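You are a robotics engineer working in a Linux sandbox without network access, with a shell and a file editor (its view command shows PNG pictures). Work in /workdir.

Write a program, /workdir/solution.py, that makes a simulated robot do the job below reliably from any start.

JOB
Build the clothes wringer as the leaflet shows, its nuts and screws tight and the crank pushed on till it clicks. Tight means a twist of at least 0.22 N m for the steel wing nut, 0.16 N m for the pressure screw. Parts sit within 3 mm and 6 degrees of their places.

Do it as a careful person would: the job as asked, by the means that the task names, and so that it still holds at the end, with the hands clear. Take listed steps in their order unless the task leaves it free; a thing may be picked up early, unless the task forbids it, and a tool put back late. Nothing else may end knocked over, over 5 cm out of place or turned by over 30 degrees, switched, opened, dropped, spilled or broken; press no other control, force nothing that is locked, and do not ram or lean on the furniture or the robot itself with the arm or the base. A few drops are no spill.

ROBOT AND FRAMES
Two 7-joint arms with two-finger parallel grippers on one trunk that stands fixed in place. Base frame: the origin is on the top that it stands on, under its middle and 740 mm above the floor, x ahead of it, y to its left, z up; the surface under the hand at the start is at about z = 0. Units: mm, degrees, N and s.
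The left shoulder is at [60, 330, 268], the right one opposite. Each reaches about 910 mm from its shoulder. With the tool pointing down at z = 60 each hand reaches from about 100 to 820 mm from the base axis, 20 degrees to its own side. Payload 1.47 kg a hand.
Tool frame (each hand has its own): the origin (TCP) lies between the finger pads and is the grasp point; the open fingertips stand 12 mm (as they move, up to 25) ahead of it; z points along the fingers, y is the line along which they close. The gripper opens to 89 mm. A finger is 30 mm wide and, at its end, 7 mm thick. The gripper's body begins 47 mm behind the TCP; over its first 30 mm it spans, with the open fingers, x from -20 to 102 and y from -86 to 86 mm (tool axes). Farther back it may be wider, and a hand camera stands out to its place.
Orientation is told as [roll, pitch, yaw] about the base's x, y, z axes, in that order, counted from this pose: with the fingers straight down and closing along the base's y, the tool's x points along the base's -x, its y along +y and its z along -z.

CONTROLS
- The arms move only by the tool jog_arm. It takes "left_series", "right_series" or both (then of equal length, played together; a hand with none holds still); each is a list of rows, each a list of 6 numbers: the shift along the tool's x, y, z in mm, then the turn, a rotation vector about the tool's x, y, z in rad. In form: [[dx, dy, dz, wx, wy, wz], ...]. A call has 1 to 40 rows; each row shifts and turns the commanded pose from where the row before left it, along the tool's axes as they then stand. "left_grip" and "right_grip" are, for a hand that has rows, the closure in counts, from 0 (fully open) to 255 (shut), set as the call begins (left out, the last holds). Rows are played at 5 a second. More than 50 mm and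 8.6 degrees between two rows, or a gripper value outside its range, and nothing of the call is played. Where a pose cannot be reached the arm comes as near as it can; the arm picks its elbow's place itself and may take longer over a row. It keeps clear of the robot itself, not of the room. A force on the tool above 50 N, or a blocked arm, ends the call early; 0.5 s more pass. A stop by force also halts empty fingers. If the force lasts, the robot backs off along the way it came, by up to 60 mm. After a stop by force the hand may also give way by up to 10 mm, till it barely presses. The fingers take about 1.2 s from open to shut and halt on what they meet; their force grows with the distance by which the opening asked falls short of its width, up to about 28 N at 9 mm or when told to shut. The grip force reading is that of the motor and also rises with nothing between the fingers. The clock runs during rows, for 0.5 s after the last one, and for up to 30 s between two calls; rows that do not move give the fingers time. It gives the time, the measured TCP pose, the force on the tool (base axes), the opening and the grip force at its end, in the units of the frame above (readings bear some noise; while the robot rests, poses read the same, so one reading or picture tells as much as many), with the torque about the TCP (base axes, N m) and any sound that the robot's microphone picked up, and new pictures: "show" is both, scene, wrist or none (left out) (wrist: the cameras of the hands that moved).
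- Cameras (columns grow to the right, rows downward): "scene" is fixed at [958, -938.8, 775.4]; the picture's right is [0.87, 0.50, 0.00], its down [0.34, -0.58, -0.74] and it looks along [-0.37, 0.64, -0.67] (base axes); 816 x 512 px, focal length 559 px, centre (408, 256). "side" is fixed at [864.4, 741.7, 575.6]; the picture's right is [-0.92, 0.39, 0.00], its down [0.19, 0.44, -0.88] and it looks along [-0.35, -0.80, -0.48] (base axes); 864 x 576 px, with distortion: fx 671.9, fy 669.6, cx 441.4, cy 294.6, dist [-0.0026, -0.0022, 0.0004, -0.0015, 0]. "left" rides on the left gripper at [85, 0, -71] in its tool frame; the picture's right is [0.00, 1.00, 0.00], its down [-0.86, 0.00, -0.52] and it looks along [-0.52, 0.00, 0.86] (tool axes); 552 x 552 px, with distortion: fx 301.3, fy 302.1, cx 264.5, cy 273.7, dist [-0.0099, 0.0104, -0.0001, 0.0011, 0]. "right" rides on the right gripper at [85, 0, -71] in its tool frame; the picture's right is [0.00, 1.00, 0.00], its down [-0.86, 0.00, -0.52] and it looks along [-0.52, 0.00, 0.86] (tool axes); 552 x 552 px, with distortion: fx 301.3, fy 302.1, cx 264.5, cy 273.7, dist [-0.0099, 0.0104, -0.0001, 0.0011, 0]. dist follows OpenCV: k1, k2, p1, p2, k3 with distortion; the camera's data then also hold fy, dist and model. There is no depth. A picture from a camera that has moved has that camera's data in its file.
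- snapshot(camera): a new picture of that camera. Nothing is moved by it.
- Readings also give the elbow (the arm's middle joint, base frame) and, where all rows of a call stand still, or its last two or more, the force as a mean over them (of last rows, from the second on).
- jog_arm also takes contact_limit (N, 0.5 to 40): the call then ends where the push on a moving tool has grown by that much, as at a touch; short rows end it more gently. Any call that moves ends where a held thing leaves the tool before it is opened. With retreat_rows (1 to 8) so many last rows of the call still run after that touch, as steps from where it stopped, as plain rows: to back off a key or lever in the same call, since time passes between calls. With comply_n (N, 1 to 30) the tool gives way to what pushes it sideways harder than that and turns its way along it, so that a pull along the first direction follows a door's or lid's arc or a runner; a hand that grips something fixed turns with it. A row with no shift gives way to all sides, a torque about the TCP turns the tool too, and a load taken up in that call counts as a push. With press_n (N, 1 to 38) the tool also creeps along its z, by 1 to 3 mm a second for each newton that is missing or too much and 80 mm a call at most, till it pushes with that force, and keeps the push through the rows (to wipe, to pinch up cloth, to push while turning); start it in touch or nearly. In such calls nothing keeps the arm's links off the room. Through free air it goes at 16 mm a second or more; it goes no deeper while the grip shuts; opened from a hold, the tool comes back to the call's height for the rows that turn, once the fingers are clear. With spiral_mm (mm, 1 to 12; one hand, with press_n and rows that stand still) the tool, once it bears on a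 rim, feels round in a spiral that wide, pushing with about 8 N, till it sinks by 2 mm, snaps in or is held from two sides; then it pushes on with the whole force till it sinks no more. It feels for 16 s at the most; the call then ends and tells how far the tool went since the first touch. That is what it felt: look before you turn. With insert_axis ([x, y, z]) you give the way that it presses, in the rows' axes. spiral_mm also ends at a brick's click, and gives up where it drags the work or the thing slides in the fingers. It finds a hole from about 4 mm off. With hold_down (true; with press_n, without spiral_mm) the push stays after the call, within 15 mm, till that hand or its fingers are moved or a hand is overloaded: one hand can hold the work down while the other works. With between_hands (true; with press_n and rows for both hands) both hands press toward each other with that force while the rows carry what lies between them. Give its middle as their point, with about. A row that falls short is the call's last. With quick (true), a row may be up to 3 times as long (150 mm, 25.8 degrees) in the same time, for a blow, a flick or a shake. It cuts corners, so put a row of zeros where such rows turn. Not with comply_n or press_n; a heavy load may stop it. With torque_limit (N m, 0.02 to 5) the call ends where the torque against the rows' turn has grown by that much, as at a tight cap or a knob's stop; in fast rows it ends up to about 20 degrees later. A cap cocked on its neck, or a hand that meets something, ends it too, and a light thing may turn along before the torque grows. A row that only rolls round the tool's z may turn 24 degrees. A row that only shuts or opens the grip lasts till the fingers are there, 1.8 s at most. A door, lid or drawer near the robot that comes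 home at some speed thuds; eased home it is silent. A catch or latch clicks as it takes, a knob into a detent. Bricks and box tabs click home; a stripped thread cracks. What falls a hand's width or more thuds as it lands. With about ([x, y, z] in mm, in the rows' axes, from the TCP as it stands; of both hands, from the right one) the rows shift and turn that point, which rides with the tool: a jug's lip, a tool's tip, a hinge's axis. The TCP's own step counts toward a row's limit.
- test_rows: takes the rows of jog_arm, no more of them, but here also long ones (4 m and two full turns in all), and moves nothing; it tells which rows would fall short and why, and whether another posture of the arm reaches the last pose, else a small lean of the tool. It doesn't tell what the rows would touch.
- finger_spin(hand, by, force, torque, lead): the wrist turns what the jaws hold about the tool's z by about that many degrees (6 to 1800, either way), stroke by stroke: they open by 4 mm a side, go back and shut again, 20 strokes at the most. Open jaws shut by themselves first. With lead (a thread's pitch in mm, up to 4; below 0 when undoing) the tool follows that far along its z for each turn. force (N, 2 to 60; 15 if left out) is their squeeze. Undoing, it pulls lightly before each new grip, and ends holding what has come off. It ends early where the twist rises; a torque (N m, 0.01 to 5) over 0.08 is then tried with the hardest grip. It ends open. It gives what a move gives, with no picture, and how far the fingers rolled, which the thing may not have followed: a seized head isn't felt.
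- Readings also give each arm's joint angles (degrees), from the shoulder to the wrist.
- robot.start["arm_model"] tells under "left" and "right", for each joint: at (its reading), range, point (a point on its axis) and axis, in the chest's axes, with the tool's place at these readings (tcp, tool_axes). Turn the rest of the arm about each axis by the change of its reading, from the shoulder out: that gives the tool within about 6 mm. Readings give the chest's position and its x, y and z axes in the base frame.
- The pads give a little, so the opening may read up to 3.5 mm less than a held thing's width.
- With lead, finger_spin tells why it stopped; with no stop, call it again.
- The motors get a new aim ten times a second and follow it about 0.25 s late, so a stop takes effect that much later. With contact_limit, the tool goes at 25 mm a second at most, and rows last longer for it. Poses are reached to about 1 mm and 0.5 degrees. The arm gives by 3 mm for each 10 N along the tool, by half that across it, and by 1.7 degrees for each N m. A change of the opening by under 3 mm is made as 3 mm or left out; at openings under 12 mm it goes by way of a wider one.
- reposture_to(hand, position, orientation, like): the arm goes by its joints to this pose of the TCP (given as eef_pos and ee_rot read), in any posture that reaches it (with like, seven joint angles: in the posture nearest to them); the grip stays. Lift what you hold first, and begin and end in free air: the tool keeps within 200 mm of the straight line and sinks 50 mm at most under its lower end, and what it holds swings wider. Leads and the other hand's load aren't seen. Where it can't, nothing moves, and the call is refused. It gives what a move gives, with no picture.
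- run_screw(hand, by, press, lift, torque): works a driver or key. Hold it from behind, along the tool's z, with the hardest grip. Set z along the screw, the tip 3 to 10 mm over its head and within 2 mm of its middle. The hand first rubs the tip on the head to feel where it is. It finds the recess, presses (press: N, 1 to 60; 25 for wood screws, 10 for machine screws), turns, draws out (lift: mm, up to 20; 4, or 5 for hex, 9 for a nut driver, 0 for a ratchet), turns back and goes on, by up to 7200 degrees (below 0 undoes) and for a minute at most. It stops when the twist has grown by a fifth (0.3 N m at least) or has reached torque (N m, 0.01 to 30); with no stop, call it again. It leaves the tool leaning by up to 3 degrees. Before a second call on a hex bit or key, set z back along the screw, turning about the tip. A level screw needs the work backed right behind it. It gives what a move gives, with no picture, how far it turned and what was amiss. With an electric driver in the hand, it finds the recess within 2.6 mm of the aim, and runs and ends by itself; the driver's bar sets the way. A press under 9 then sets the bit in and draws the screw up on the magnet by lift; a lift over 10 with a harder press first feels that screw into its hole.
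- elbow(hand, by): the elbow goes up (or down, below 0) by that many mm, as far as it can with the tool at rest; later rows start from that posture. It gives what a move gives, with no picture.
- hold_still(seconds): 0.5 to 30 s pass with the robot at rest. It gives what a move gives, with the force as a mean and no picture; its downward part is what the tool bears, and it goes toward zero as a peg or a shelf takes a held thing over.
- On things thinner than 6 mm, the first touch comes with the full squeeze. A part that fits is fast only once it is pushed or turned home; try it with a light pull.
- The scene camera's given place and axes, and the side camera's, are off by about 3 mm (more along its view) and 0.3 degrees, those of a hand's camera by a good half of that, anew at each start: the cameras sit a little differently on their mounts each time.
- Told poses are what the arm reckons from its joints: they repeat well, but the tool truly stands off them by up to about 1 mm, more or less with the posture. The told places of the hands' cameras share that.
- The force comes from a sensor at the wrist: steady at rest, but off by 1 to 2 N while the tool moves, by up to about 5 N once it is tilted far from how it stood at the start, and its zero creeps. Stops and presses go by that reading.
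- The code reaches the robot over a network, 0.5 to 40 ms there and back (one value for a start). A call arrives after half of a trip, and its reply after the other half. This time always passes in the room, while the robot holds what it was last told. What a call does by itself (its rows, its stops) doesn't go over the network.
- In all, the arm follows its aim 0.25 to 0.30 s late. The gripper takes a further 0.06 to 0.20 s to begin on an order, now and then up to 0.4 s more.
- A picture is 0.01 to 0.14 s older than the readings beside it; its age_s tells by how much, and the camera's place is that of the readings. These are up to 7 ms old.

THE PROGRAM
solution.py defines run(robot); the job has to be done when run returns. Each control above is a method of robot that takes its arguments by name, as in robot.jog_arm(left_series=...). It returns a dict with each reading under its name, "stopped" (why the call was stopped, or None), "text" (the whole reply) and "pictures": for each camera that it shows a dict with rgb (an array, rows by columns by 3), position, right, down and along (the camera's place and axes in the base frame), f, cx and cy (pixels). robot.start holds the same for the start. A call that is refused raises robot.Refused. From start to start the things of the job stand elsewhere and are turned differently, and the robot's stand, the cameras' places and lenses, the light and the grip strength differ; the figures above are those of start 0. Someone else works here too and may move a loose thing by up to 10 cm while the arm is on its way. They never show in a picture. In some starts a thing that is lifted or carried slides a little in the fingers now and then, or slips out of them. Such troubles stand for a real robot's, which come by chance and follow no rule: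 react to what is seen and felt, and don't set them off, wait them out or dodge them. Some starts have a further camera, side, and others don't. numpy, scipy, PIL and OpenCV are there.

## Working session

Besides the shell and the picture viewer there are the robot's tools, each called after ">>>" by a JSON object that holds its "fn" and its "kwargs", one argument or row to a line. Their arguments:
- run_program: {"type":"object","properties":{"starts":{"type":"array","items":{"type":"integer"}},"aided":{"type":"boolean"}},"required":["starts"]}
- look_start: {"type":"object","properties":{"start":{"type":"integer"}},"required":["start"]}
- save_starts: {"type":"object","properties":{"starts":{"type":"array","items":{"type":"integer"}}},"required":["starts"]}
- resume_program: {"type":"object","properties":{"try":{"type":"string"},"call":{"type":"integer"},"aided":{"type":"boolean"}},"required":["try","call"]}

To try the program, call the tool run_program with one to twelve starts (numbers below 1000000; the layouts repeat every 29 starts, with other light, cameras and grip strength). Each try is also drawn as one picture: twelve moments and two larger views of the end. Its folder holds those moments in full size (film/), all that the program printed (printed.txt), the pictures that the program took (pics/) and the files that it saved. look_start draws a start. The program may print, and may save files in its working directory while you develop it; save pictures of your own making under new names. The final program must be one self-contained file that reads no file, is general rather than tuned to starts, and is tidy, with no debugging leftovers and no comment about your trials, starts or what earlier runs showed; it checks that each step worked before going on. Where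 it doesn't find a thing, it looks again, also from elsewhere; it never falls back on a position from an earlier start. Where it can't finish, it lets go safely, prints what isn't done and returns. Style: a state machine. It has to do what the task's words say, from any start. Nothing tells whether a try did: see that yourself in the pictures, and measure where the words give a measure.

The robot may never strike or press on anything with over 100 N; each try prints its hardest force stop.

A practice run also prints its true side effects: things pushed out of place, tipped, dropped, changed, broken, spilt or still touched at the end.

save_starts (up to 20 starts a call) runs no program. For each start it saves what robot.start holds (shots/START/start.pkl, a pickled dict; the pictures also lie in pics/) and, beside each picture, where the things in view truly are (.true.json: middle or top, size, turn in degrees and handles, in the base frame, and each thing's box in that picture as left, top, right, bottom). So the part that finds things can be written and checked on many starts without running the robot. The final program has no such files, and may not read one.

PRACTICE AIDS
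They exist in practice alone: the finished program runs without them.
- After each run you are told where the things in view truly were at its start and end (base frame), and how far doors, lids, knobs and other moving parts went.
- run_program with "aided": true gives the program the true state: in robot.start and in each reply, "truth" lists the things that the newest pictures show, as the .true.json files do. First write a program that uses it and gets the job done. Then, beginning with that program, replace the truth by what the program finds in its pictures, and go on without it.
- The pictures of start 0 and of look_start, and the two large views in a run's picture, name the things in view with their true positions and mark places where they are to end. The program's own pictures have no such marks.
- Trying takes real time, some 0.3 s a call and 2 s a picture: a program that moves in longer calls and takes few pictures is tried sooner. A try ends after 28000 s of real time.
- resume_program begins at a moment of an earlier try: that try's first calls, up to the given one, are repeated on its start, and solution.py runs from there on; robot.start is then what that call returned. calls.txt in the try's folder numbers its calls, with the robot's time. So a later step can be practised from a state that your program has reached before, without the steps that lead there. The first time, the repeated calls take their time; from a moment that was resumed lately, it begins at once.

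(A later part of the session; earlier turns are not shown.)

```bash
cd /workdir/dev; cat p60_plan.py
```

```text
# ---------------------------------------------------------------- how parts are taken and where they go

@dataclass
class Grip:
    """The tool's pose in a part's axes, the part's width there, and how reluctantly the grip is chosen."""
    pose: np.ndarray
    width: float
    cost: float


def grips(closing, width, places, pitches=(0,), rolls=(0,)):
    """Grips closing along the part's x or y, for each (offset, fingertip height, cost), pitch and roll."""
    aside, found = np.cross(Z, closing), []
    for (offset, height, cost), pitch, roll, sign in itertools.product(places, pitches, rolls, SIDES):
        for side, way in itertools.product(SIDES if offset else (1,), SIDES if pitch else (1,)):
            fingers = rot(closing, way * pitch) @ -Z
            axes = np.array([np.cross(sign * closing, fingers), sign * closing, fingers]).T
            tip = aside * side * offset + Z * (height + 15.5 * np.sin(np.radians(pitch)))
            tool = pose(rotation=rot(aside, roll)) @ pose(tip - fingers * fingertip(width), axes)
            hidden = offset and inverse(tool)[0, 3] < 0
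            found.append(Grip(tool, width, cost + pitch / 12 + 0.6 * hidden))
    return found


def crank_grips():
    """The crank is held by its arm, aslant, so that it can be turned from lying to hanging."""
    return [Grip(pose((0, along, 0)) @ grip.pose, grip.width, along / 30)
            for along, pitch in ((32, 30), (34, 38), (36, 45), (38, 52))
            for grip in grips(X, 10, [(0, -7, 0)], (pitch,)) if grip.pose[1, 2] > 0]


@dataclass
class Kind:
    """A sort of thing: how many there are, how it lies and looks, and how it can be held."""
    count: int
    rests: tuple
    period: float
    usual: float
    doubt: np.ndarray
    grips: list

    @property
    def lyings(self):
        return [pose((0, 0, rest)) for rest in self.rests]


ROLLER_GRIPS = grips(Y, 40, [(22, -9, 0), (30, -9, 0.5), (0, -9, 0)], (0, 14))
KINDS = {
    'frame': Kind(1, (0,), 180, 0.46, spread(12, 5, 0.7, 0.2, 0.2, 1.5), []),
    'beam': Kind(1, (22, 10), 180, 1.0, spread(5, 3, 2, 2, 0.7, 1), grips(Y, 54, [(20, -5, 0), (0, -5, 0.3)], (0, 10))),
    'board': Kind(2, (20, 8), 180, 0.88, spread(6, 4, 3, 7, 2, 1.5),
                  grips(Y, 45.6, [(20, -4.5, 0), (0, -4.5, 0.3)], rolls=(17, -17))
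                  + grips(Y, 44, [(0, -3, 1), (25, -3, 1.5), (45, -3, 2.5)])),
    'bar': Kind(1, (20, 8), 180, 0.77, spread(5, 3, 2, 2, 0.7, 1), grips(Y, 32, [(20, -6, 0), (0, -6, 0.3), (0, -3, 1.5)], (0, 10))),
    'crank roller': Kind(1, (24,), 360, 0.63, spread(6, 3, 1.5, 0.01, 0.7, 1), ROLLER_GRIPS),
    'plain roller': Kind(1, (24,), 180, 0.78, spread(6, 3, 1.5, 0.01, 0.7, 1), ROLLER_GRIPS),
    'pan': Kind(1, (14,), 180, 0.55, spread(6, 3, 1.5, 1, 0.7, 1), grips(Y, 50, [(22, -1, 0), (22, 3, 1)], (0, 10))),
    'crank': Kind(1, (14.7,), 360, 0.6, spread(3, 3, 1, 1, 1, 2), crank_grips()),
    'saddle': Kind(2, (18,), 180, 0.41, spread(2.5, 2.5, 1, 1.5, 1.5, 5),
                   grips(X, 33, [(15, -8, 0), (0, -8, 0.5)], (0, 12)) + grips(X, 8, [(0, 3, 2)]) + grips(Y, 8, [(0, 3, 2)])),
    'bearing': Kind(2, (14,), 180, 0.42, spread(2.5, 2.5, 1, 1.5, 1.5, 5), grips(X, 33, [(15, 1, 0), (0, 1, 1)], (0, 12))),
    'screw': Kind(2, (4,), 180, 0.42, spread(3, 3, 1, 1, 1, 6), grips(Y, 7.4, [(0, 36, 0)])),
    'nut': Kind(2, (4,), 180, 0.43, spread(2, 2, 1, 1, 1, 7), grips(Y, 3.5, [(0, 12.5, 0)])),
    'spring': Kind(2, (4,), 1, 0.63, spread(2, 2, 1, 1, 1, 0.01),
                   grips(X, 17.5, [(0, 17.5, 0)]) + grips(Y, 17.5, [(0, 17.5, 0)])),
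}


@dataclass
class Step:
    """A leaflet step for one part or, if it is not lasting, a step that only lays the part down.

    goals: the poses, in the frame's axes, at which the hand may leave the part.
    rims: how far out from there, along the way in, the part passes edges on which it can catch.
    play: by how much it may be off along x and y and still pass them.
    lands: how near to its goal it has to come before it bears on something.
    fall: from how high it may be let slide home where the hand can't follow it.
    twist, pitch: the torque that makes it tight, and how far it sinks with a turn.
    """
    name: str
    kind: str
    goals: list
    rims: tuple
    play: tuple
    lands: float = 2.5
    fall: float = 0.0
    twist: float = 0.0
    pitch: float = 0.0
    lasting: bool = True

    @property
    def long(self):
        return bool(np.ptp(SHAPES[self.kind].corners) > 150)

    @property
    def aslant(self):
        return self.lasting and self.kind in ('board', 'crank')

    def axes(self, goal):
        """Turns the part's axes so that z points back along the way in; a tipped board comes in half as slanted."""
        if self.aslant and self.kind == 'crank':
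            return pose(rotation=rot(Y, 90))
        return pose(rotation=rot(unit(np.cross(Z, goal[2, :3])), tilt_of(goal) / (2 if self.aslant else 1)))

    def before(self, goal, height):
        """A goal drawn back along the way in."""
        return goal @ pose(self.axes(goal)[:3, 2] * height)

    def standoff(self, tool):
        """From where the hand comes to a pose at the frame, and to where it leaves."""
        return tool @ pose((0, 0, -55)) if self.aslant else shifted(tool, Z * 25)


def turned(x, y, z, by):
    return [flat(x, y, z, yaw) for yaw in range(0, 360, by)]


def tipped_board(side):
    """A board goes onto its pins tipped outward over the brackets' ends, to make room for the hand."""
    return [pose((0, side * 52.2, 72 + 15.8 * np.tan(np.radians(tip))), rot(X, -side * tip)) @ goal
            for tip in (18, 20) for goal in turned(0, 0, 6, 180)]


def laying_down(step, place):
    return Step(step.name, step.kind, [place], (22,), (2, 2), lands=6, lasting=False)


ENDS = (('right', -1), ('left', 1))
STEPS = [
    Step('drip pan', 'pan', turned(0, 0, 22, 180), (172, 4), (2, 2)),
    *[Step(f'{name} bearing', 'bearing', turned(end * POST, 0, 66, 180), (128, 124.5), (0.8, 0.8), fall=80)
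      for name, end in ENDS],
    Step('plain roller', 'plain roller', turned(0, 0, 70, 180), (134, 26, 11), (1.5, 1.2)),
    Step('crank roller', 'crank roller', turned(0, 0, 110, 360), (94, 88, 80, 74), (1.5, 0.8)),
    *[Step(f'{name} saddle', 'saddle', turned(end * POST, 0, 136.3, 180), (61.7, 57.7), (0.8, 0.6), fall=52)
      for name, end in ENDS],
    *[Step(f'{name} spring', 'spring', turned(end * POST, 0, 138, 30), (46,), (3, 3), fall=35)
      for name, end in ENDS],
    Step('pressure bar', 'bar', turned(0, 0, 168.5, 180), (21.5,), (1, 0.6), lands=4),
    Step('top beam', 'beam', turned(0, 0, 192, 180), (24,), (0.7, 0.7), lands=3),
    *[Step(f'{name} wing nut', 'nut', turned(end * POST, -end * 20, 200, 30), (8,), (1, 1),
           lands=10, twist=0.22, pitch=1.0) for name, end in ENDS],
    *[Step(f'{name} pressure screw', 'screw', turned(end * 58, 0, 175, 30), (25, 8), (1, 1),
           lands=13, twist=0.16, pitch=1.25) for name, end in ENDS],
    *[Step(f'{name} feed board', 'board', tipped_board(side), (8,), (1, 1)) for name, side in (('near', 1), ('far', -1))],
    Step('crank', 'crank', [pose((171, 0, 110), rot(X, swing - 90)) for swing in (0, 8, 16, 24, 32)], (10.6,), (0.8, 0.8),
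         lands=7),
]


@dataclass(eq=False)
class Thing:
    """Something that has been seen, in these views. Once it is built in, `seat` is its pose in the frame's axes."""
    kind: str
    pose: np.ndarray
    seat: np.ndarray = None
    views: tuple = ()

    @property
    def shape(self):
        return SHAPES[self.kind]


@dataclass
class Plan:
    """Which arm takes a part by which grip, opened how wide, to which goal, and how far above it lets go."""
    arm: object
    grip: Grip
    opening: float
    goal: np.ndarray
    release: float


def clearance(shape, where, others):
    """The least gap between a shape and the others, negative where they overlap; at most 8 mm."""
    least = 8.0
    for other, there in others:
        for a, b, into in ((shape, other, inverse(there) @ where), (other, shape, inverse(where) @ there)):
            points = apply(into, a.skin)
            points = points[np.all((points > b.low - least) & (points < b.high + least), 1)]
            if len(points):
                least = min(least, float(b.depth(points).min()))
    return least


class Bench:
    """What is known of the table: the frame, the parts and the room around them."""

    def __init__(self):
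        self.frame, self.things, self.trays, self.doubted = np.eye(4), [], {}, []

    def set_frame(self, frame):
        self.frame = frame
        for thing in self.things:
            if thing.seat is not None:
                thing.pose = frame @ thing.seat

    def loose(self, kind=None):
        return [thing for thing in self.things if thing.seat is None and kind in (None, thing.kind)]

    def missing(self):
        kinds = [thing.kind for thing in self.things] + ['frame']
        return [kind for kind, sort in KINDS.items() if kinds.count(kind) < sort.count]

    def built(self, but=None):
        return [(thing.shape, thing.pose) for thing in self.things if thing.seat is not None and thing is not but]

    def wringer(self, but=None):
        return [(FRAME, self.frame)] + self.built(but)

    def solids(self, but=None):
        return [(FRAME, self.frame)] + [(thing.shape, thing.pose) for thing in self.things if thing is not but]

    def hidden(self, thing, eye):
        """The share of a thing's edges that the wringer hides from an eye."""
        points = apply(thing.pose, thing.shape.seen(apply(inverse(thing.pose), eye))[0])
        return float(np.mean(np.any([shape.blocks(apply(inverse(where), eye), apply(inverse(where), points), 0.3)
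                                     for shape, where in self.wringer(thing)], 0)))

    def add_tray(self, view, side, centre):
        """Fits a tray to the blue in a picture: a large one on either side, the small one ahead."""
        axis, shape = np.arange(-230.0, 231), LARGE_TRAY if side else SMALL_TRAY
        ground = np.dstack([*np.meshgrid(centre[0] + axis, centre[1] + axis), np.full((461, 461), 14.0)])
        blue, brush = (sample(view.paint('blue'), view.project(ground)) > 0.5).astype(np.uint8), np.ones((3, 3))
        blue = cv2.morphologyEx(cv2.morphologyEx(blue, cv2.MORPH_CLOSE, brush), cv2.MORPH_OPEN, brush)
        for outline in cv2.findContours(blue, cv2.RETR_EXTERNAL, cv2.CHAIN_APPROX_SIMPLE)[0]:
            middle, size, yaw = cv2.minAreaRect(outline)
            if np.allclose(sorted(size), sorted(2 * shape.high[:2]), atol=20):
                self.trays[side] = flat(*(np.add(centre, middle) - 230), 0, wrap(yaw, 90) + 180 * (side < 0))

    def leaflet(self, points):
        """The height of the room that is left to the leaflet on its stand, beside and behind the frame."""
        foot = min(self.frame[0, 3] - 110, 340)
        beside = (points[:, 1] > self.frame[1, 3] - 30) & (points[:, 0] > 90)
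        return np.where(beside, np.clip((foot - points[:, 0]) * 1.8, 0, 275), 0)

    def ceiling(self, points):
        """The height above which points can be moved about freely."""
        x, y, _ = np.abs(apply(inverse(self.frame), points)).T
        peak = max(where[2, 3] + shape.high[2] for shape, where in self.wringer()) + 20
        top = np.where((x < 160) & (y < 55), peak, np.where((x < 250) & (y < 100), 135, 75))
        return np.maximum(top, self.leaflet(points + (-20, 20, 0)) + 15)

    def room_for(self, tool, opening, but, margin):
        """Whether the hand at this pose keeps clear of the table, the room and all parts but one."""
        hand = hand_shape(int(round(opening)))
        skin = apply(tool, hand.skin)
        if np.any(skin[:, 2] < self.leaflet(skin) + 1.5) or skin[:, 1].max() > self.frame[1, 3] + 620:
            return False
        trays = [(LARGE_TRAY if side else SMALL_TRAY, where) for side, where in self.trays.items()]
        return clearance(hand, tool, self.solids(but) + trays) > margin

    def sightings(self, view, kinds, centre, half_span):
        """The likeliest poses of some kinds of thing in a picture, each with its likeness as a share of the usual."""
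        found, others = [], self.wringer()
        for kind in kinds:
            sort, shape = KINDS[kind], SHAPES[kind]
            for lying in sort.lyings:
                for score, guess in sweep(view, shape, lying, centre, half_span, sort.period, 6):
                    if score > 0.1 and not self.leaflet(guess[None, :3, 3]) > 25:
                        where, likely = track(view, shape, guess, sort.doubt, others)
                        shown = np.mean(view.shows(apply(where, shape.skin), others))
                        doubts = sum(other.kind == kind and gap(other.pose, where)[0] < 12 for other in self.doubted)
                        likely *= min(1.0, 0.3 + shown) * 0.65 ** doubts / sort.usual
                        found.append((likely, Thing(kind, where, views=(view,))))
        return found

    def measure(self, thing, view):
        """Fits a loose part to a new picture and, unless it has moved, to the earlier ones; gives its likeness."""
        sort, others = KINDS[thing.kind], self.solids(thing)
        alone, jointly = (track(view, thing.shape, thing.pose, sort.doubt, others, earlier)
                          for earlier in ((), thing.views))
        moved = alone[1] > jointly[1] + 0.2 * sort.usual
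        where, likely = alone if moved else jointly
        if likely > 0.5 * sort.usual:
            thing.pose, thing.views = where, (view,) if moved else (*thing.views[-2:], view)
        return likely / sort.usual

    def review(self, view):
        """Forgets the loose parts that a picture no longer shows where they were."""
        for thing in self.loose():
            shown = np.mean(view.shows(apply(thing.pose, thing.shape.corners), self.wringer()))
            if shown > 0.9 and self.measure(thing, view) < 0.5:
                self.things.remove(thing)

    def take_in(self, sightings):
        """Adds the sightings that are still missing and overlap nothing known: clear ones and plain kinds first."""
        def rank(sighting):
            return sighting[0] < 0.75, list(KINDS).index(sighting[1].kind), -sighting[0]

        for likely, thing in sorted(sightings, key=rank):
            if thing.kind in self.missing() and likely > 0.6 and not self.occupied(thing):
                self.things.append(thing)

    def occupied(self, thing):
        def within(a, here, b, there):
            points = apply(inverse(there) @ here, a.skin)
            inside = np.all((points[:, :2] > b.low[:2]) & (points[:, :2] < b.high[:2]), 1)
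            return np.mean(inside & (b.depth(points) < 5))
        return any(max(within(thing.shape, thing.pose, *other), within(*other, thing.shape, thing.pose)) > 0.15
                   for other in self.solids(thing))


def strain(arm, tool):
    """How awkward a pose is: far out, across the table, leaning back toward the wall, or near the wrist's stop."""
    wound = arm.chain.winding(tool)
    across = max(0.0, -np.sign(arm.chain.shoulder[1]) * tool[1, 3])
    cramped = max(0.0, 460 - np.hypot(*(apply(tool, (0, 0, -247)) - arm.chain.shoulder)[:2])) * (arm.side == 'left')
    far = max(0.0, arm.chain.stretch(tool) - 0.8)
    return (far * 12) ** 2 + across / 200 + cramped / 60 + (abs(wound - 180) / 160) ** 4


def parting_opening(grip):
    return max(grip.width + 6, 13.0)


def pick_opening(bench, arm, thing, grip):
    """The widest useful opening with which the hand gets at a part by this grip, or None."""
    tool = thing.pose @ grip.pose
    way = [tool] + [shifted(tool @ pose((0, 0, -30)), Z * lift) for lift in (0, 40, 80)]
    if tool[2, 2] > -0.55 or any(arm.chain.solve(at) is None for at in (way[0], way[-1])):
        return None
    for spare in (14, 10, 6):
        opening = float(np.clip(grip.width + spare, 13, 88))
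        if all(bench.room_for(at, opening, thing, 1.2) for at in way):
            return opening
    return None


def release_height(bench, arm, thing, grip, goal, step):
    """The least height above a goal at which the hand can let go of the part, or None."""
    def tool(height):
        return bench.frame @ step.before(goal, height) @ grip.pose

    def free(at, opening=parting_opening(grip)):
        return bench.room_for(at, opening, thing, 1.2)

    outside = step.standoff(tool(step.rims[0] + 4))
    if outside[2, 2] > -0.55 or any(arm.chain.solve(at) is None for at in (outside, tool(0))):
        return None
    if step.twist and not 290 < arm.chain.winding(outside) < 335:
        return None
    for lift in np.arange(0, step.fall + 1, 1.0 if step.fall < 40 else 3.0):
        if free(tool(lift)):
            opening = grip.width if step.aslant else parting_opening(grip)
            clear = all(free(tool(height), opening) for height in np.arange(step.rims[0] + 6, lift, -15))
            return float(lift) if clear and free(outside) and free(shifted(outside, Z * 40)) else None
    return None


def make_plan(bench, arms, things, step):
    """The easiest way to take one of the parts straight to its place: the part and the plan, or None."""
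    options = [(grip.cost + strain(arm, thing.pose @ grip.pose) + strain(arm, bench.frame @ goal @ grip.pose)
                + tilt_of(inverse(step.goals[0]) @ goal) / 6, thing, arm, grip, goal)
               for thing in things for arm in arms for grip in KINDS[thing.kind].grips for goal in step.goals]
    best, lowest, openings = None, np.inf, {}
    for cost, thing, arm, grip, goal in sorted(options, key=lambda option: option[0]):
        if cost >= lowest:
            break
        key = thing, arm, id(grip)
        if key not in openings:
            openings[key] = pick_opening(bench, arm, thing, grip)
        release = openings[key] and release_height(bench, arm, thing, grip, goal, step)
        if release is not None:
            cost += release / 25 + (grip.width + 14 - openings[key]) / 6
            if cost < lowest:
                best, lowest = (thing, Plan(arm, grip, openings[key], goal, release)), cost
    return best


def resting_places(bench, kind):
    """Where a part can be laid down to be taken anew: on a tray's ribs, between them, or on the table."""
    trays, low = [tray for side, tray in sorted(bench.trays.items()) if side], SHAPES[kind].low[2]
    if kind == 'board':
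        return [tray @ flat(0, 100, 20, yaw) for tray in trays for yaw in (0, 180)]
    if np.ptp(SHAPES[kind].corners) > 150:
        return [flat(*(bench.frame[:2, 3] - (150, 200)), -low, yaw) for yaw in (90, 270)]
    return [tray @ flat(x, y, TRAY_FLOOR - low, yaw) for tray in trays for y in (38, -40) for x in (0, 45, -45)
            for yaw in (90, 180)]


def make_detour(bench, arms, things, step):
    """A step that lays one of the parts down where it can be taken to its place, with the part and the plan."""
    for thing in things:
        for place in resting_places(bench, thing.kind):
            if clearance(thing.shape, place, bench.solids(thing)) > 5:
                detour = laying_down(step, inverse(bench.frame) @ place)
                found, now, thing.pose = make_plan(bench, arms, [thing], detour), thing.pose, place
                helps = found and make_plan(bench, arms, [thing], step)
                thing.pose = now
                if helps:
                    return detour, *found
    return None
```

```bash
cd /workdir/dev; cat p65_way.py
```

```text
# ---------------------------------------------------------------- putting a part in by feel

class Hunt:
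    """Narrows down where an opening lies from the places at which a part has caught on its rim."""

    def __init__(self, step):
        self.play, self.ends = np.array(step.play), SIDES if step.long else (0,)
        self.guesses = np.random.default_rng(0).normal(size=(900, 3)) * (1.2, 1.0, 0.8 * step.long)
        self.weights, self.tries = np.ones(len(self.guesses)), 0

    def passes(self, offsets, end):
        x, y, swing = np.moveaxis(self.guesses[:, None] - offsets, -1, 0)
        return 1 / (1 + ((x / self.play[0]) ** 2 + ((y + end * swing) / self.play[1]) ** 2) ** 3)

    def caught(self, offset, lever, slope):
        """Takes in a touch at this offset, felt `lever` mm along the part; a bevel pushes toward the opening."""
        for end in self.ends:
            passing = self.passes(offset[None], end)[:, 0]
            self.weights *= 0.3 + passing if end * lever < -70 else 1.05 - passing
        x, y, swing = (self.guesses - offset).T
        self.weights *= 1 + 0.7 * np.tanh(2.5 * unit(np.c_[x, y + swing * np.clip(lever / POST, -1, 1)]) @ slope)
        self.tries += 1

    def best(self):
        tries = self.guesses[:300]
        return tries[np.argmax(self.weights @ np.prod([self.passes(tries, end) for end in self.ends], 0))]


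class Way:
    """The line along which a held part goes to its goal.

    An offset from the line is two shifts and a swing, the latter in mm at the posts. The part is to keep
    to the `wanted` offset; as the joints lag a little, another one has to be `asked` for.
    """

    GIVE = np.array([0.25, 0.25, 4.5])
    NOISE = np.array([0.7, 0.7, 0.06])

    def __init__(self, arm, step, frame, goal):
        self.arm, self.step = arm, step
        self.line, self.hold = frame @ goal @ step.axes(goal), arm.load[1] @ step.axes(goal)
        self.wanted, self.asked, self.spin = np.zeros(3), np.zeros(3), 0.0
        self.free, self.hunt, self.lowest = arm.wrench, Hunt(step), np.inf
        self.feel()

    def tool(self, height):
        x, y, swing = self.asked
        return self.line @ flat(x, y, height, np.degrees(swing / POST) - self.spin) @ inverse(self.hold)

    def part(self, tool):
        return inverse(self.line) @ tool @ self.hold

    @property
    def told(self):
        return self.part(self.arm.aim)[2, 3]

    def feel(self):
        """Takes the part's height and offset, and the load on it, from the latest readings."""
        where = self.part(self.arm.pose)
        self.height, self.lowest = where[2, 3], min(self.lowest, where[2, 3])
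        self.offset = np.r_[where[:2, 3], np.radians(yaw_of(where)) * POST * self.step.long]
        self.force, self.torque = (self.arm.wrench - self.free).reshape(2, 3) @ self.line[:3, :3]
        self.aside = np.r_[self.force[:2], self.torque[2] * self.step.long]

    def trim(self):
        """Gives way to guides that push the part aside, and elsewhere makes up for the lag."""
        give = self.GIVE * np.sign(self.aside) * np.maximum(np.abs(self.aside) - self.NOISE, 0)
        self.wanted = np.where(give == 0, self.wanted, (self.wanted + self.offset + give) / 2)
        self.asked = self.asked + np.clip(np.where(give == 0, self.wanted - self.offset, give), -1.5, 1.5)

    def play(self, poses, opening=None, rest=2, **limit):
        """Tells whether the limit was met."""
        stopped = self.arm.play(poses, opening, rest, **limit)
        if stopped and 'asked' not in stopped:
            raise Setback(stopped)
        self.feel()
        return bool(stopped)

    def go(self, *heights, **limit):
        return self.play([self.tool(height) for height in heights], **limit)

    def line_up(self, height):
        for above in (2.4, 1.2, 0):
            self.go(height + above)
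            self.trim()

    def near_rim(self, height):
        return any(-3.5 < height - rim < 5 for rim in (*self.step.rims, 0))

    def stretch(self, floor):
        """The next heights on the way down, close together about a rim, and the force that is to stop them."""
        heights, slow = [self.told], self.near_rim(self.told)
        while heights[-1] > floor and self.near_rim(heights[-1]) == slow:
            heights.append(max(floor, heights[-1] - (1.0 if slow or self.near_rim(heights[-1] - 3.5) else 4.5)))
        return heights[1:], 3 if slow else 6

    def bears(self):
        """Pushes on a little at a time; tells whether the part stays where it is or only rubs in its guides."""
        start = self.lowest
        stops = start < self.step.lands or any(abs(start - rim) < 3.5 for rim in self.step.rims)
        for push in np.arange(1, 5 if stops else 8) * 1.1:
            self.go(min(start - push, self.told))
            if self.height < start - 1:
                return False
            rubbing = 0.8 * np.linalg.norm(self.aside * (1, 1, 1000 / POST))
            if self.force[2] > np.clip(rubbing, 2.5 if stops else 7, 7):
                break
            self.trim()
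        return True

    def descend(self, floor):
        """Goes down till the part bears on something or has come to the floor; tells whether it bears."""
        self.lowest = self.height
        while self.told > floor + 0.1:
            heights, limit = self.stretch(floor)
            touched = self.go(*heights, contact_limit=limit) or self.force[2] > 1.5
            if self.height < floor + 1:
                break
            if touched and self.bears():
                return True
            self.trim()
        return False

    def step_aside(self):
        """Lifts the part off what it has caught on, and chooses the next place to try."""
        lever = inverse(self.hold)[0, 3] - 1000 * self.torque[1] / max(self.force[2], 1)
        self.hunt.caught(self.offset, lever, self.force[:2] / max(self.force[2], 3))
        self.go(self.height + 2, self.height + 4.5)
        best = self.hunt.best()
        self.wanted, self.asked = best, self.asked + best - self.wanted

    def turn(self, by, height, pace, opening=None, **options):
        """Goes to a height and turns the part clockwise about its axis; tells whether a limit was met."""
        poses, count = [self.arm.aim] * (opening is not None) + [self.tool(height)], int(np.ceil(abs(by) / pace))
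        for _ in range(count):
            self.spin += by / count
            poses.append(self.tool(height))
        stopped = self.play(poses, opening, **options)
        self.spin -= wrap(yaw_of(self.part(self.arm.aim)) + self.spin)
        return stopped


class Vice:
    """Both hands, pushing toward each other along the wringer."""

    OUTWARD = np.outer(SIDES, X)
    GIVE = np.array([0.45, 0.2, 0.2])

    def __init__(self, arms, frame):
        self.arms, self.axes, self.clicked = arms, frame[:3, :3], False
        self.free = self.forces = np.zeros((2, 3))
        self.shift(0 * self.OUTWARD)
        self.free = self.forces

    @property
    def push(self):
        return self.forces[0, 0]

    def shift(self, shifts):
        """Shifts both hands at once, in the frame's axes; then feels and listens."""
        rows = {f'{arm.side}_series': [[*(self.axes @ shift @ arm.aim[:3, :3]).tolist(), 0, 0, 0]] + [[0] * 6] * 2
                for arm, shift in zip(self.arms, shifts)}
        reply = self.arms[0].call('jog_arm', **rows)
        for arm, shift in zip(self.arms, shifts):
            arm.aim = arm.pose if reply['stopped'] else shifted(arm.aim, self.axes @ shift)
        self.forces = np.array([arm.wrench[:3] @ self.axes for arm in self.arms]) - self.free
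        self.clicked |= bool(re.search('heard:.*(snap|click)', reply['text']))

    def add(self, force):
        """Changes the push by about so much, and keeps it straight."""
        excess = self.forces - self.OUTWARD * np.clip(self.push + force, 0, 47)
        self.shift(np.clip(excess * self.GIVE, -4, 4))
```

```bash
cd /workdir/dev; cat p70_job.py; cat tail.py
```

```text
# ---------------------------------------------------------------- the job

PATIENCE = 7


class Job:
    """The state machine. Each state is a method that returns the next state."""

    def __init__(self, robot):
        self.robot, readings = robot, dict(robot.start)
        self.left, self.right = self.arms = [Arm(robot, side, readings) for side in ('left', 'right')]
        self.bench, self.frame_known, self.todo = None, False, list(STEPS)
        self.step = self.thing = self.plan = self.site = self.way = self.last_seen = None
        self.ways_out, self.setbacks, self.searches, self.clicked = [], 0, 0, False

    @property
    def arm(self):
        return self.plan.arm

    def run(self):
        state = self.wake
        while state:
            try:
                state = state()
            except (Setback, self.robot.Refused) as trouble:
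                print(f'Setback: {trouble}')
                self.setbacks += 1
                state = self.recover if self.setbacks < PATIENCE + 3 else None
        if self.todo:
            print('Not done:', ', '.join(step.name for step in self.todo))

    # ---- getting about

    def home(self, arm):
        return upright((400, -600, 380), 150) if arm is self.right else upright((600, 330, 380), 180)

    def park(self, arm):
        if gap(arm.pose, self.home(arm))[0] > 20:
            arm.travel(self.home(arm), self.bench.ceiling)

    def go(self, arm, goal, opening=None):
        """Takes a hand to a pose, with the other arm out of its way."""
        self.park(self.right if arm is self.left else self.left)
        arm.travel(goal, self.bench.ceiling, opening)

    def look_at(self, spot, distance, choice=0, thing=None):
        """A picture of a spot by the handiest arm: from above, or aslant from where most of a built-in thing shows.

        Further choices look from other sides.
        """
        options = []
        for arm, yaw in itertools.product(self.arms, range(0, 360, 45 if thing else 90)):
            tool = upright((0, 0, 0), yaw_of(self.bench.frame) + yaw, -10 if thing else 14)
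            tool = shifted(tool, spot - apply(tool @ CAMERA, (0, -0.15 * distance, distance)))
            skin = apply(tool, hand_shape(89).skin)
            tool = shifted(tool, Z * max(0.0, np.max(self.bench.ceiling(skin) - skin[:, 2])))
            if arm.chain.solve(tool) is not None:
                hidden = self.bench.hidden(thing, (tool @ CAMERA)[:3, 3]) if thing else 0
                options.append((strain(arm, tool) + gap(arm.pose, tool)[0] / 600 + 8 * hidden, arm, tool))
        if not options:
            raise Setback('no hand can look there')
        _, arm, tool = sorted(options, key=lambda option: option[0])[choice % len(options)]
        self.go(arm, tool, 89)
        return arm.look()

    # ---- looking round

    def wake(self):
        for arm in (self.right, self.left):
            arm.move(shifted(arm.aim, Z * (390 - arm.aim[2, 3])), pace=45)
        self.left.unwind(self.home(self.left))
        self.right.unwind(upright((480, -150, 350), 180, 6))
        return self.find_frame

    def find_frame(self):
        sort = KINDS['frame']
        if self.bench:
            self.park(self.left)
        for x, y in ((480, -150), (520, -40), (440, -280)):
            self.right.travel(upright((x, y, 350), 180, 6), lambda points: 280.0, 89)
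            view = self.right.look()
            guesses = sweep(view, FRAME, np.eye(4), (470, y), 230, sort.period, 4)
            where, likely = max((track(view, FRAME, guess, sort.doubt) for _, guess in guesses), key=lambda found: found[1])
            if likely > 0.55 * sort.usual:
                self.bench = self.bench or Bench()
                self.bench.set_frame(where if where[1, 0] > 0 else where @ flat(0, 0, 0, 180))
                return self.survey
        raise Setback('the frame is not to be seen')

    def tray_spot(self, side):
        return self.bench.frame[:3, 3] + ((60, side * 330, 0) if side else (165, 0, 0))

    def survey(self):
        """Each hand measures the frame from three sides, which also settles its camera, and looks over its trays."""
        bench, sightings = self.bench, []
        x, y, _ = bench.frame[:3, 3]
        for arm, side, trays in ((self.left, 1, (1,)), (self.right, -1, (0, -1))):
            views = []
            for yaw in (180 + side * 90, 180, 180 - side * 150):
                self.go(arm, upright((x, y + side * 85, 295), yaw, 10), 89)
                views.append(arm.look())
            arm.mount, frame = calibrate(views, bench.frame, bench.built())
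            if arm is self.left:
                bench.set_frame(frame)
            else:
                arm.rebase(flat(*bench.frame[:3, 3], yaw_of(bench.frame)) @ inverse(flat(*frame[:3, 3], yaw_of(frame))))
            for tray in trays if bench.missing() else ():
                spot = self.tray_spot(tray)
                self.go(arm, upright(spot + (-15, 0, 260 if tray else 240), 180, 14))
                view = arm.look()
                bench.add_tray(view, tray, spot[:2])
                sightings += bench.sightings(view, bench.missing(), spot[:2], 220)
        bench.take_in(sightings)
        self.frame_known = True
        return self.choose

    def search(self):
        """Looks for a part where it was seen last, then over the trays and the frame, each time from another side."""
        spots = [self.tray_spot(side) for side in (0, -1, 1)] + [self.bench.frame[:3, 3] - (110, 0, 0)]
        if self.last_seen is not None:
            spots.insert(0, self.last_seen * (1, 1, 0))
        turn, index = divmod(self.searches, len(spots))
        if turn == 2:
            print(f'No {self.step.kind} is to be found that can be taken.')
            return self.finish
        self.searches += 1
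        view = self.look_at(spots[index], 330 if self.step.long else 260, turn)
        self.bench.review(view)
        self.bench.take_in(self.bench.sightings(view, self.bench.missing(), spots[index][:2], 190))
        return self.choose

    # ---- taking a part

    def choose(self):
        self.thing = self.plan = self.way = None
        if not self.todo or self.setbacks >= PATIENCE:
            return self.finish
        if not self.frame_known:
            return self.find_frame
        self.step = self.todo[0]
        loose = self.bench.loose(self.step.kind)
        found = make_plan(self.bench, self.arms, loose, self.step)
        if found:
            self.thing, self.plan = found
            return self.approach
        found = make_detour(self.bench, self.arms, loose, self.step)
        if found:
            self.step, self.thing, self.plan = found
            return self.approach
        for thing in loose:
            self.forget(thing)
        return self.search

    def forget(self, thing):
        """Gives up a part as it was known. If a single picture was all that spoke for it, it is doubted there."""
        self.bench.things.remove(thing)
        if len(thing.views) == 1:
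            self.bench.doubted.append(thing)
            self.searches = max(self.searches - 1, 0)
        if len(thing.views) != 1 or self.last_seen is None:
            self.last_seen, self.searches = thing.pose[:3, 3], 0

    def approach(self):
        """Comes down to the part in two stages and measures it at each."""
        arm, thing, plan = self.arm, self.thing, self.plan
        self.go(arm, shifted(thing.pose @ plan.grip.pose @ pose((0, 0, -30)), Z * 70), plan.opening)
        if self.bench.measure(thing, arm.look()) < 0.55:
            raise Setback(f'the {thing.kind} is no longer where it was')
        if not self.bench.room_for(thing.pose @ plan.grip.pose, plan.opening, thing, 0.2):
            self.setbacks += 1
            return self.choose
        self.ways_out = [arm.aim]
        arm.move(thing.pose @ plan.grip.pose @ pose((0, 0, -28)), rest=1)
        near = arm.look()
        shown = likeness(near, thing.shape, thing.pose, self.bench.solids(thing)) is not None
        if shown and self.bench.measure(thing, near) < 0.45:
            raise Setback(f'the {thing.kind} is no longer where it was')
        return self.take

    def take(self):
        arm, thing, grip = self.arm, self.thing, self.plan.grip
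        tool = thing.pose @ grip.pose
        near = tool @ pose((0, 0, -20))
        self.ways_out.append(arm.aim)
        grip.cost += 1.5
        if arm.play(arm.way_to(near, 5) + arm.way_to(tool, 3.5, start=near), contact_limit=5):
            raise Setback(f'the fingers met something beside the {thing.kind}')
        miss = (inverse(arm.pose) @ tool)[:3, 3] * (1, 0, 1)
        arm.grip(0)
        if not arm.holds(grip.width):
            raise Setback(f'the fingers shut to {arm.opening:.1f} mm on the {thing.kind}')
        grip.cost -= 1.5
        arm.load, thing.views, self.ways_out = (thing.shape, pose(miss) @ inverse(grip.pose)), (), []
        arm.move(shifted(arm.aim, Z * 32), pace=8, contact_limit=18)
        return self.carry

    # ---- putting it in

    def over(self, height):
        """The tool's pose that has the held part at a height on its way in."""
        return self.site @ self.step.before(self.plan.goal, height) @ inverse(self.arm.load[1])

    def gauge(self, view):
        """Where a picture shows the held part, and whether it has slid in the fingers."""
        (shape, held), into = self.arm.load, np.kron(np.eye(2), self.plan.grip.pose[:3, :3] ** 2)
        usual, slid = (track(view, shape, view.tool @ held, np.sqrt(into @ doubt ** 2), self.bench.wringer())
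                       for doubt in (spread(0.7, 0.4, 0.7, 0.3, 0.6, 0.2), spread(1.5, 0.5, 4, 1.5, 5, 0.3)))
        clearly = self.thing.kind != 'spring' and slid[1] > max(usual[1] + 0.1, 0.6 * KINDS[self.thing.kind].usual)
        return (slid if clearly else usual)[0], clearly

    def compare(self):
        """Measures the held part and the frame in one picture."""
        arm, view = self.arm, self.arm.look()
        where, _ = self.gauge(view)
        arm.load = (self.thing.shape, inverse(view.tool) @ where)
        if self.step.lasting:
            others = [(self.thing.shape, where)] + self.bench.built()
            self.site = refine([view], FRAME, self.site, self.site, spread(1, 1, 0.4, 0.1, 0.1, 0.2), others)
            if (likeness(view, FRAME, self.site, others) or 1) < 0.4 * KINDS['frame'].usual:
                self.frame_known = False
                raise Setback('the frame is no longer where it was')

    def carry(self):
        arm, step = self.arm, self.step
        self.site, self.way = self.bench.frame, None
        outside = step.standoff(self.over(step.rims[0] + 4))
        aside = step.long and step.lasting and not step.aslant
        self.go(arm, shifted(outside, X * 65 + Z * max(0.0, 285 - outside[2, 3])) if aside else outside)
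        self.compare()
        if aside:
            self.go(arm, step.standoff(self.over(step.rims[0] + 4)))
        self.ways_out = [arm.aim]
        arm.move(self.over(step.rims[0] + 6), pace=12, rest=3)
        self.compare()
        self.way = Way(arm, step, self.site, self.plan.goal)
        self.way.line_up(step.rims[0] + 2)
        return self.insert

    def insert(self):
        step, way, release = self.step, self.way, self.plan.release
        bears = way.descend(release or (0 if step.aslant else -5))
        if bears and way.height > release + step.lands:
            return self.try_beside
        return self.thread if step.twist else self.let_go

    def try_beside(self):
        """The part has caught on something: unless it has slid in the fingers, it is tried a little aside."""
        way = self.way
        height = way.height
        way.step_aside()
        if way.hunt.tries > 7:
            raise Setback(f'the {self.step.name} does not go in')
        if way.hunt.tries % 3 == 1 and self.gauge(self.arm.look())[1]:
            raise Setback(f'the {self.step.name} has slid in the fingers')
        way.line_up(height + 2)
        return self.insert

    def thread(self):
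        """Gives a nut or screw its first turn under a light push, and tries with a light pull if it has taken."""
        way = self.way
        third = (self.arm.chain.winding(self.arm.aim) - 40) / 3
        for _ in range(3):
            way.turn(third, way.told - self.step.pitch / 3, 8)
            way.trim()
        height = way.height
        way.go(height + 1, height + 2.2)
        if way.force[2] < -2.5:
            way.go(height)
            return self.tighten
        way.go(height + 3)
        way.turn(-3 * third, height + 3, 8)
        way.go(height)
        return self.try_beside

    def tighten(self):
        """Turns the wings half round at a time, and in small steps once they begin to resist."""
        arm, step, way, grip = self.arm, self.step, self.way, self.plan.grip
        height, snug = way.height, False
        arm.load, way.hold = None, inverse(grip.pose)
        for _ in range(70):
            if arm.chain.winding(arm.aim) < 45:
                way.turn(-180, height, 22.5, opening=46, rest=0)
                arm.grip(0)
                if arm.opening < grip.width / 2:
                    break
                height = max(height - step.pitch / 2, -1)
                way.feel()
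                way.trim()
            if snug or way.turn(arm.chain.winding(arm.aim) - 40, height, 15, torque_limit=0.1):
                way.turn(2, height, 2)
            snug = way.torque[2] > 0.1
            if way.torque[2] > 1.5 * step.twist:
                return self.let_go
            way.trim()
        raise Setback(f'the {step.name} does not come tight')

    def let_go(self):
        arm, thing = self.arm, self.thing
        thing.pose = arm.pose @ self.way.hold @ inverse(self.step.axes(self.plan.goal))
        arm.grip(parting_opening(self.plan.grip))
        arm.load = self.way = None
        away = self.step.standoff(arm.aim)
        arm.move(away if self.step.aslant else shifted(away, Z * 20), pace=10, rest=1)
        self.ways_out = []
        if not self.step.lasting:
            thing.pose = self.site @ self.plan.goal
            return self.choose
        return self.press_crank if thing.kind == 'crank' else self.check

    def prop(self, end, x, z, opening):
        """The pose in which the fingertips bear on the frame's end with their corners."""
        lean = rot(Y, end * 30) @ rot(Z, 90 + end * 90) @ DOWN
        return self.site @ pose((x, 0, z) - lean @ (-15.5, 0, fingertip(opening)), lean)

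    def press_crank(self):
        """The right hand backs the far post while the left one pushes the crank's hub home."""
        hub = (inverse(self.site) @ self.thing.pose)[0, 3] + 6.3
        self.go(self.right, self.prop(-1, -152, 104, 30), 30)
        self.left.travel(self.prop(1, hub + 12, 110, 0), self.bench.ceiling, 0)
        vice = Vice(self.arms, self.site)
        self.right.line(self.prop(-1, -126, 104, 30), pace=1.5, contact_limit=3)
        self.left.line(self.prop(1, 165, 110, 0), pace=1.5, contact_limit=3)
        vice.shift(0 * vice.OUTWARD)
        for _ in range(28):
            if not vice.clicked and vice.push < 44:
                vice.add(5)
        for _ in range(10):
            if vice.push > 5:
                vice.add(-9)
        for _ in range(2):
            vice.shift(10 * vice.OUTWARD)
        self.clicked |= vice.clicked
        self.park(self.right)
        return self.check

    def seat(self):
        """Where the part should now be, in the frame's axes."""
        goal, left = self.plan.goal, inverse(self.site) @ self.thing.pose
        if self.thing.kind == 'board':
            return flat(0, np.sign(goal[1, 3]) * 53, 78, 0)
        if self.thing.kind == 'crank':
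            return pose((162, 0, 110), rot(X, -90))
        return flat(*goal[:3, 3], yaw_of(left)) if self.step.twist else goal

    def inspect(self, seat):
        """Where the part is seen about its seat, and how clearly; if need be, it is looked at from three sides."""
        thing, sort, looks = self.thing, KINDS[self.thing.kind], []
        doubts = [np.where(sort.doubt < 1e-3, sort.doubt, doubt)
                  for doubt in (spread(1, 1, 1.5, 1.5, 1.5, 1), spread(2.5, 2.5, 10, 5, 4, 2))]
        thing.pose = seat
        for choice in range(3):
            view = self.look_at(seat[:3, 3], 230, choice, thing)
            seated, astray = (track(view, thing.shape, seat, doubt, self.bench.wringer()) for doubt in doubts)
            if seated[1] > max(0.7 * sort.usual, astray[1] - 0.3 * sort.usual):
                return seated[0], seated[1] / sort.usual
            looks += [(seated[0], seated[1] / sort.usual), (astray[0], astray[1] / sort.usual - 0.3)]
        return max(looks, key=lambda look: look[1])

    def check(self):
        """Looks whether the part sits in its place. One that is seen beside it is taken, or pressed, again."""
        thing, seat = self.thing, self.seat()
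        thing.pose, likely = self.inspect(self.site @ seat)
        if likely < 0.5:
            raise Setback(f'the {self.step.name} is not to be seen in its place')
        astray = np.any(np.greater(gap(thing.pose, self.site @ seat), (5, 12)))
        if thing.kind == 'crank' and not self.clicked:
            self.setbacks += 1
            return self.press_crank if self.setbacks < PATIENCE else self.finish
        if astray and thing.kind != 'crank' and not self.step.twist and make_plan(self.bench, self.arms, [thing], self.step):
            self.setbacks += 1
            return self.choose
        thing.seat = seat
        self.bench.set_frame(self.bench.frame)
        self.todo.pop(0)
        self.setbacks, self.searches, self.last_seen, self.bench.doubted = 0, 0, None, []
        return self.choose

    # ---- trouble, and the end

    def recover(self):
        """Backs out; then tries again with the part in hand, lays it back, or looks for it anew."""
        if not self.plan:
            return self.choose if self.bench else self.find_frame if self.setbacks < 3 else None
        arm, step, way = self.arm, self.step, self.way
        arm.play([], rest=3)
        if arm.load and not arm.holds(self.plan.grip.width):
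            self.thing.pose, arm.load = arm.pose @ arm.load[1], None
        if not arm.load:
            arm.grip(parting_opening(self.plan.grip) if way else self.plan.opening)
        elif way and way.told < step.rims[0] + 4:
            way.go(*np.arange(way.told + 3, step.rims[0] + 8, 3), contact_limit=10)
        while self.ways_out:
            arm.move(self.ways_out.pop(), pace=10)
        if not arm.load and way and step.lasting and not step.twist:
            self.way = None
            return self.check
        if not arm.load:
            self.forget(self.thing)
            self.thing = self.plan = self.way = None
            return self.search
        if step.lasting and (not self.frame_known or self.setbacks % 3 == 0 or self.setbacks >= PATIENCE):
            self.plan.grip.cost += 1.5
            self.plan.goal, self.plan.release = inverse(self.bench.frame) @ self.thing.pose, 0.0
            self.step = laying_down(step, self.plan.goal)
        return self.carry

    def finish(self):
        for arm in self.arms:
            self.park(arm)
        return None


def run(robot):
    Job(robot).run()


# ======== dev hooks
import pickle, os, glob, time, traceback
np.set_printoptions(precision=2, suppress=True, linewidth=170)
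DEV = dict(calls=0, shots=[], n=0, last=None)
class _Robot:
    def __init__(s, r): s._r = r; s.start = r.start; s.Refused = r.Refused
    def __getattr__(s, k):
        f = getattr(s._r, k)
        def g(**a):
            DEV['calls'] += 1
            rep = f(**a)
            if k != 'snapshot':
                extra = [l for l in rep['text'].split('\n') if not l.startswith(('t:', 'left_', 'right_', 'chest', 'left joints', 'right joints')) and l.strip()]
                if any('leant' in e for e in extra): print('   joints', rep['left_joint angles'], rep['right_joint angles'])
                if k == 'elbow': print('   elbow', a, '->', rep[a['hand'] + '_elbow'])
                if extra or (rep['stopped'] and 'asked' not in rep['stopped']): print('   #%d' % DEV['calls'], k, (rep['stopped'] or '').replace("the force on the tool changed by as much as was asked; the commanded pose now lies on the row's line, as far along as the tool got", 'CONTACT'), [e[:200] for e in extra if rep['stopped'] is None or rep['stopped'] not in e])
                DEV['t'] = rep['t']; DEV['rep'] = rep
                if rep['t'] > globals().get('T_MAX', 1e9): raise SystemError('dev time cap')
            if rep.get('truth'): DEV['truth'] = rep['truth']; DEV['truth_no'] = DEV['calls']
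            return rep
        return g
_look = Arm.look
def _lk(s):
    pic = s.robot.snapshot(camera=s.side)['pictures'][s.side]
    v = View(pic, s.opening, s.mount, s.shift); v.no = DEV['calls']; v.side = s.side; v.file = os.path.abspath('v%04d.pkl' % v.no)
    pickle.dump(dict(pic=pic, opening=s.opening, mount=s.mount, shift=s.shift, side=s.side, state=DEV.get('state'), truth=DEV.get('truth') if DEV.get('truth_no') == v.no else None), open('v%04d.pkl' % v.no, 'wb'))
    return v
Arm.look = _lk
def _name(shape): return next((k for k, v in SHAPES.items() if v is shape), '?')
_refine = refine
def refine(views, shape, where, prior, doubt, others=(), **k):
    out = _refine(views, shape, where, prior, doubt, others, **k)
    if not DEV.get('quiet'):
        v = views[-1]
        DEV.setdefault('fits', []).append(dict(no=v.no, kind=_name(shape), where=out, prior=prior, doubt=doubt, others=[(_name(a), b) for a, b in others], state=DEV.get('state')))
        print('    fit v%d %s d' % (v.no, _name(shape)), untwist(inverse(prior) @ out) * [1, 1, 1, 57.3, 57.3, 57.3], 'like %.2f' % (likeness(v, shape, out, others) or -1))
    return out
def _quiet(f):
    def g(*a, **k):
        q = DEV.get('quiet'); DEV['quiet'] = True
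        try: return f(*a, **k)
        finally: DEV['quiet'] = q
    return g
_ti = Bench.take_in
def _take_in(s, sightings):
    before = list(s.things); _ti(s, sightings)
    print('    took in', [(t.kind, round(l, 2), t.pose[:3, 3].round().tolist()) for l, t in sightings if t in s.things and t not in before], 'missing', s.missing())
Bench.take_in = _take_in
_insp = Job.inspect
def _inspect(s, seat):
    w, l = _insp(s, seat); print('    INSPECT', s.step.name, 'like %.2f' % l, untwist(inverse(seat) @ w) * [1, 1, 1, 57.3, 57.3, 57.3]); return w, l
Job.inspect = _inspect
_vs = Vice.shift
def _vshift(s, shifts):
    _vs(s, shifts); print('    vice', np.round(shifts, 1).tolist(), s.forces.round(1).tolist(), [apply(a.pose, (-15.5, 0, fingertip(a.opening))).round(1).tolist() for a in s.arms])
Vice.shift = _vshift
Bench.sightings = _quiet(Bench.sightings); Bench.review = _quiet(Bench.review)
_travel = Arm.travel
def _tr(s, goal, *a, **k):
    _travel(s, goal, *a, **k); DEV.setdefault('elbow', []).append((DEV['calls'], s.side, s.read('elbow'))); DEV.setdefault('lag', []).append((DEV['calls'], s.side, untwist(inverse(goal) @ s.pose) * [1, 1, 1, 57.3, 57.3, 57.3], bool(s.load)))
Arm.travel = _tr
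_play = Way.play
def _wp(s, poses, opening=None, rest=2, **limit):
    out = _play(s, poses, opening, rest, **limit)
    print('     %s t%.0f h %.1f/%.1f' % ('STOP' if out else '    ', DEV.get('t', 0), s.height, s.told), 'off', s.offset.round(1), 'want', s.wanted.round(1), 'F', s.force.round(1), 'T', s.torque, ('spin %.0f w %.1f' % (s.spin, s.arm.opening)) if s.spin else '')
    return out
Way.play = _wp
_NM = {'drip pan': 'pan', 'brass bearing': 'bearing', 'saddle block': 'saddle', 'coil spring': 'spring', 'pressure bar': 'bar', 'top beam': 'beam', 'steel wing nut': 'nut', 'pressure screw': 'screw', 'feed board': 'board', 'wringer frame': 'frame'}
def _truth(job):
    if DEV.get('truth') and job.thing:
        c = [t for t in DEV['truth'] if _NM.get(t['name'], t['name']) == job.thing.kind]
        if c:
            t = min(c, key=lambda t: np.linalg.norm(np.array(t['centre']) - job.thing.pose[:3, 3]))
            f = [t for t in DEV['truth'] if t['name'] == 'wringer frame']
            print('    TRUTH', job.thing.kind, 'in frame', apply(inverse(job.bench.frame), t['centre']).round(1), 'yaw', t.get('yaw'), 'tilt', t.get('tilt'), 'minus mine', (t['centre'] - job.thing.pose[:3, 3]).round(1), 'frame err', f and (f[0]['centre'] - job.bench.frame[:3, 3])[:2].round(1), round(yaw_of(job.bench.frame), 1))
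def _dump(job):
    def enc(v):
        if isinstance(v, (Plan, Way)): return (type(v).__name__, v.arm.side, {k: x for k, x in vars(v).items() if k != 'arm'})
        return v
    d = dict(job={k: enc(v) for k, v in vars(job).items() if k not in ('robot', 'arms', 'left', 'right', 'todo')}, todo=[s.name for s in job.todo],
             arms={a.side: dict(aim=a.aim, mount=a.mount, shift=a.shift, load=a.load and (_name(a.load[0]), a.load[1]), told_opening=a.told_opening) for a in job.arms},
             readings={k: v for k, v in job.left.readings.items() if k not in ('pictures', 'truth')}, calls=DEV['calls'])
    return d
class _U(pickle.Unpickler):
    def find_class(s, m, n): return globals()[n] if n in ('Bench', 'Thing', 'Grip', 'Plan', 'Step') else super().find_class(m, n)
def _plain(o):
    if isinstance(o, View): return {'__view': getattr(o, 'file', None)}
    if type(o).__name__ in ('Bench', 'Thing', 'Grip', 'Step', 'Hunt'):
        if id(o) not in _plain.m: _plain.m[id(o)] = {'__cls': type(o).__name__}; _plain.m[id(o)].update({k: _plain(v) for k, v in vars(o).items()})
        return _plain.m[id(o)]
    if isinstance(o, dict): return {k: _plain(v) for k, v in o.items()}
    if isinstance(o, (list, tuple)): return type(o)(_plain(v) for v in o)
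    return o
def _view(f):
    d = pickle.load(open(f, 'rb')); v = View(d['pic'], d['opening'], d['mount'], d['shift']); v.file = f; v.no = int(f[-8:-4]); return v
def _unplain(o):
    if isinstance(o, dict) and '__view' in o: return _view(os.path.join(os.path.dirname(RESUME), os.path.basename(o['__view'])) if not os.path.exists(o['__view']) else o['__view'])
    if isinstance(o, dict) and '__cls' in o:
        if id(o) not in _unplain.m:
            x = object.__new__(globals()[o['__cls']]); _unplain.m[id(o)] = x
            vars(x).update({k: _unplain(v) for k, v in o.items() if k != '__cls'})
        return _unplain.m[id(o)]
    if isinstance(o, dict): return {k: _unplain(v) for k, v in o.items()}
    if isinstance(o, (list, tuple)): return type(o)(_unplain(v) for v in o)
    return o
def _wrap(name):
    f = getattr(Job, name)
    def g(s):
        DEV['state'] = (name, s.todo[0].name if s.todo else None)
        _plain.m = {}
        pickle.dump(dict(_plain(_dump(s)), state=name), open('s%04d.pkl' % DEV['calls'], 'wb'))
        pickle.dump(DEV.get('fits', []), open('fits.pkl', 'wb'))
        print('[%d t=%.0f r=%.0f] %s: %s' % (DEV['calls'], DEV.get('t', 0), time.time() - DEV['t0'], name, DEV['state'][1]),
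              (s.plan.arm.side, s.plan.grip.pose[:3, 3], round(s.plan.grip.cost, 1), s.plan.opening, s.plan.release, s.step.lasting, round(tilt_of(s.plan.goal))) if name == 'approach' else (s.arm.opening, s.arm.wrench) if name == 'carry' else '')
        if STOP and (name, DEV['state'][1]) == STOP: return None
        out = f(s)
        if name in ('check', 'approach'): _truth(s)
        return out
    g.__name__ = name
    setattr(Job, name, g)
for _n in STATES: _wrap(_n) if hasattr(Job, _n) else None
def run(robot):
    import contextlib
    with open('log.txt', 'w', buffering=1) as log, contextlib.redirect_stdout(log): _run(robot)
    print(open('log.txt').read().strip().split('\n')[-1])
def _run(robot):
    DEV['t0'] = time.time()
    r = _Robot(robot); first = None
    if RESUME:
        _unplain.m = {}; raw = pickle.load(open(RESUME, 'rb')); d = _unplain(raw)
        r.start = {**d['readings'], **robot.start}; DEV['calls'] = d['calls']
    job = Job(r)
    if RESUME:
        for k, v in d['job'].items():
            if isinstance(v, tuple) and v and isinstance(v[0], str) and v[0] in ('Plan', 'Way'):
                o = object.__new__(globals()[v[0]]); vars(o).update(v[2], arm=getattr(job, v[1])); v = o
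            setattr(job, k, v)
        job.todo = [s for s in STEPS if s.name in d['todo']]
        if job.step and job.step.lasting and job.todo and job.step.name == job.todo[0].name: job.step = job.todo[0]
        if job.way: job.way.step = job.step
        for a in job.arms:
            vars(a).update(d['arms'][a.side]); a.load = a.load and (SHAPES[a.load[0]], a.load[1])
        Job.wake = lambda s: getattr(s, FIRST or d['state'])
    try:
        if 'EXTRA' in globals(): EXTRA(job)
        job.run()
    except Exception:
        traceback.print_exc(file=__import__('sys').stdout)
    pickle.dump(DEV.get('fits', []), open('fits.pkl', 'wb'))
    pickle.dump(DEV.get('lag', []), open('lag.pkl', 'wb')); pickle.dump(DEV.get('elbow', []), open('elbow.pkl', 'wb'))
    print('END', DEV.get('state'), 'calls', DEV['calls'], 't', DEV.get('t'), 'real', round(time.time() - DEV['t0']))
```

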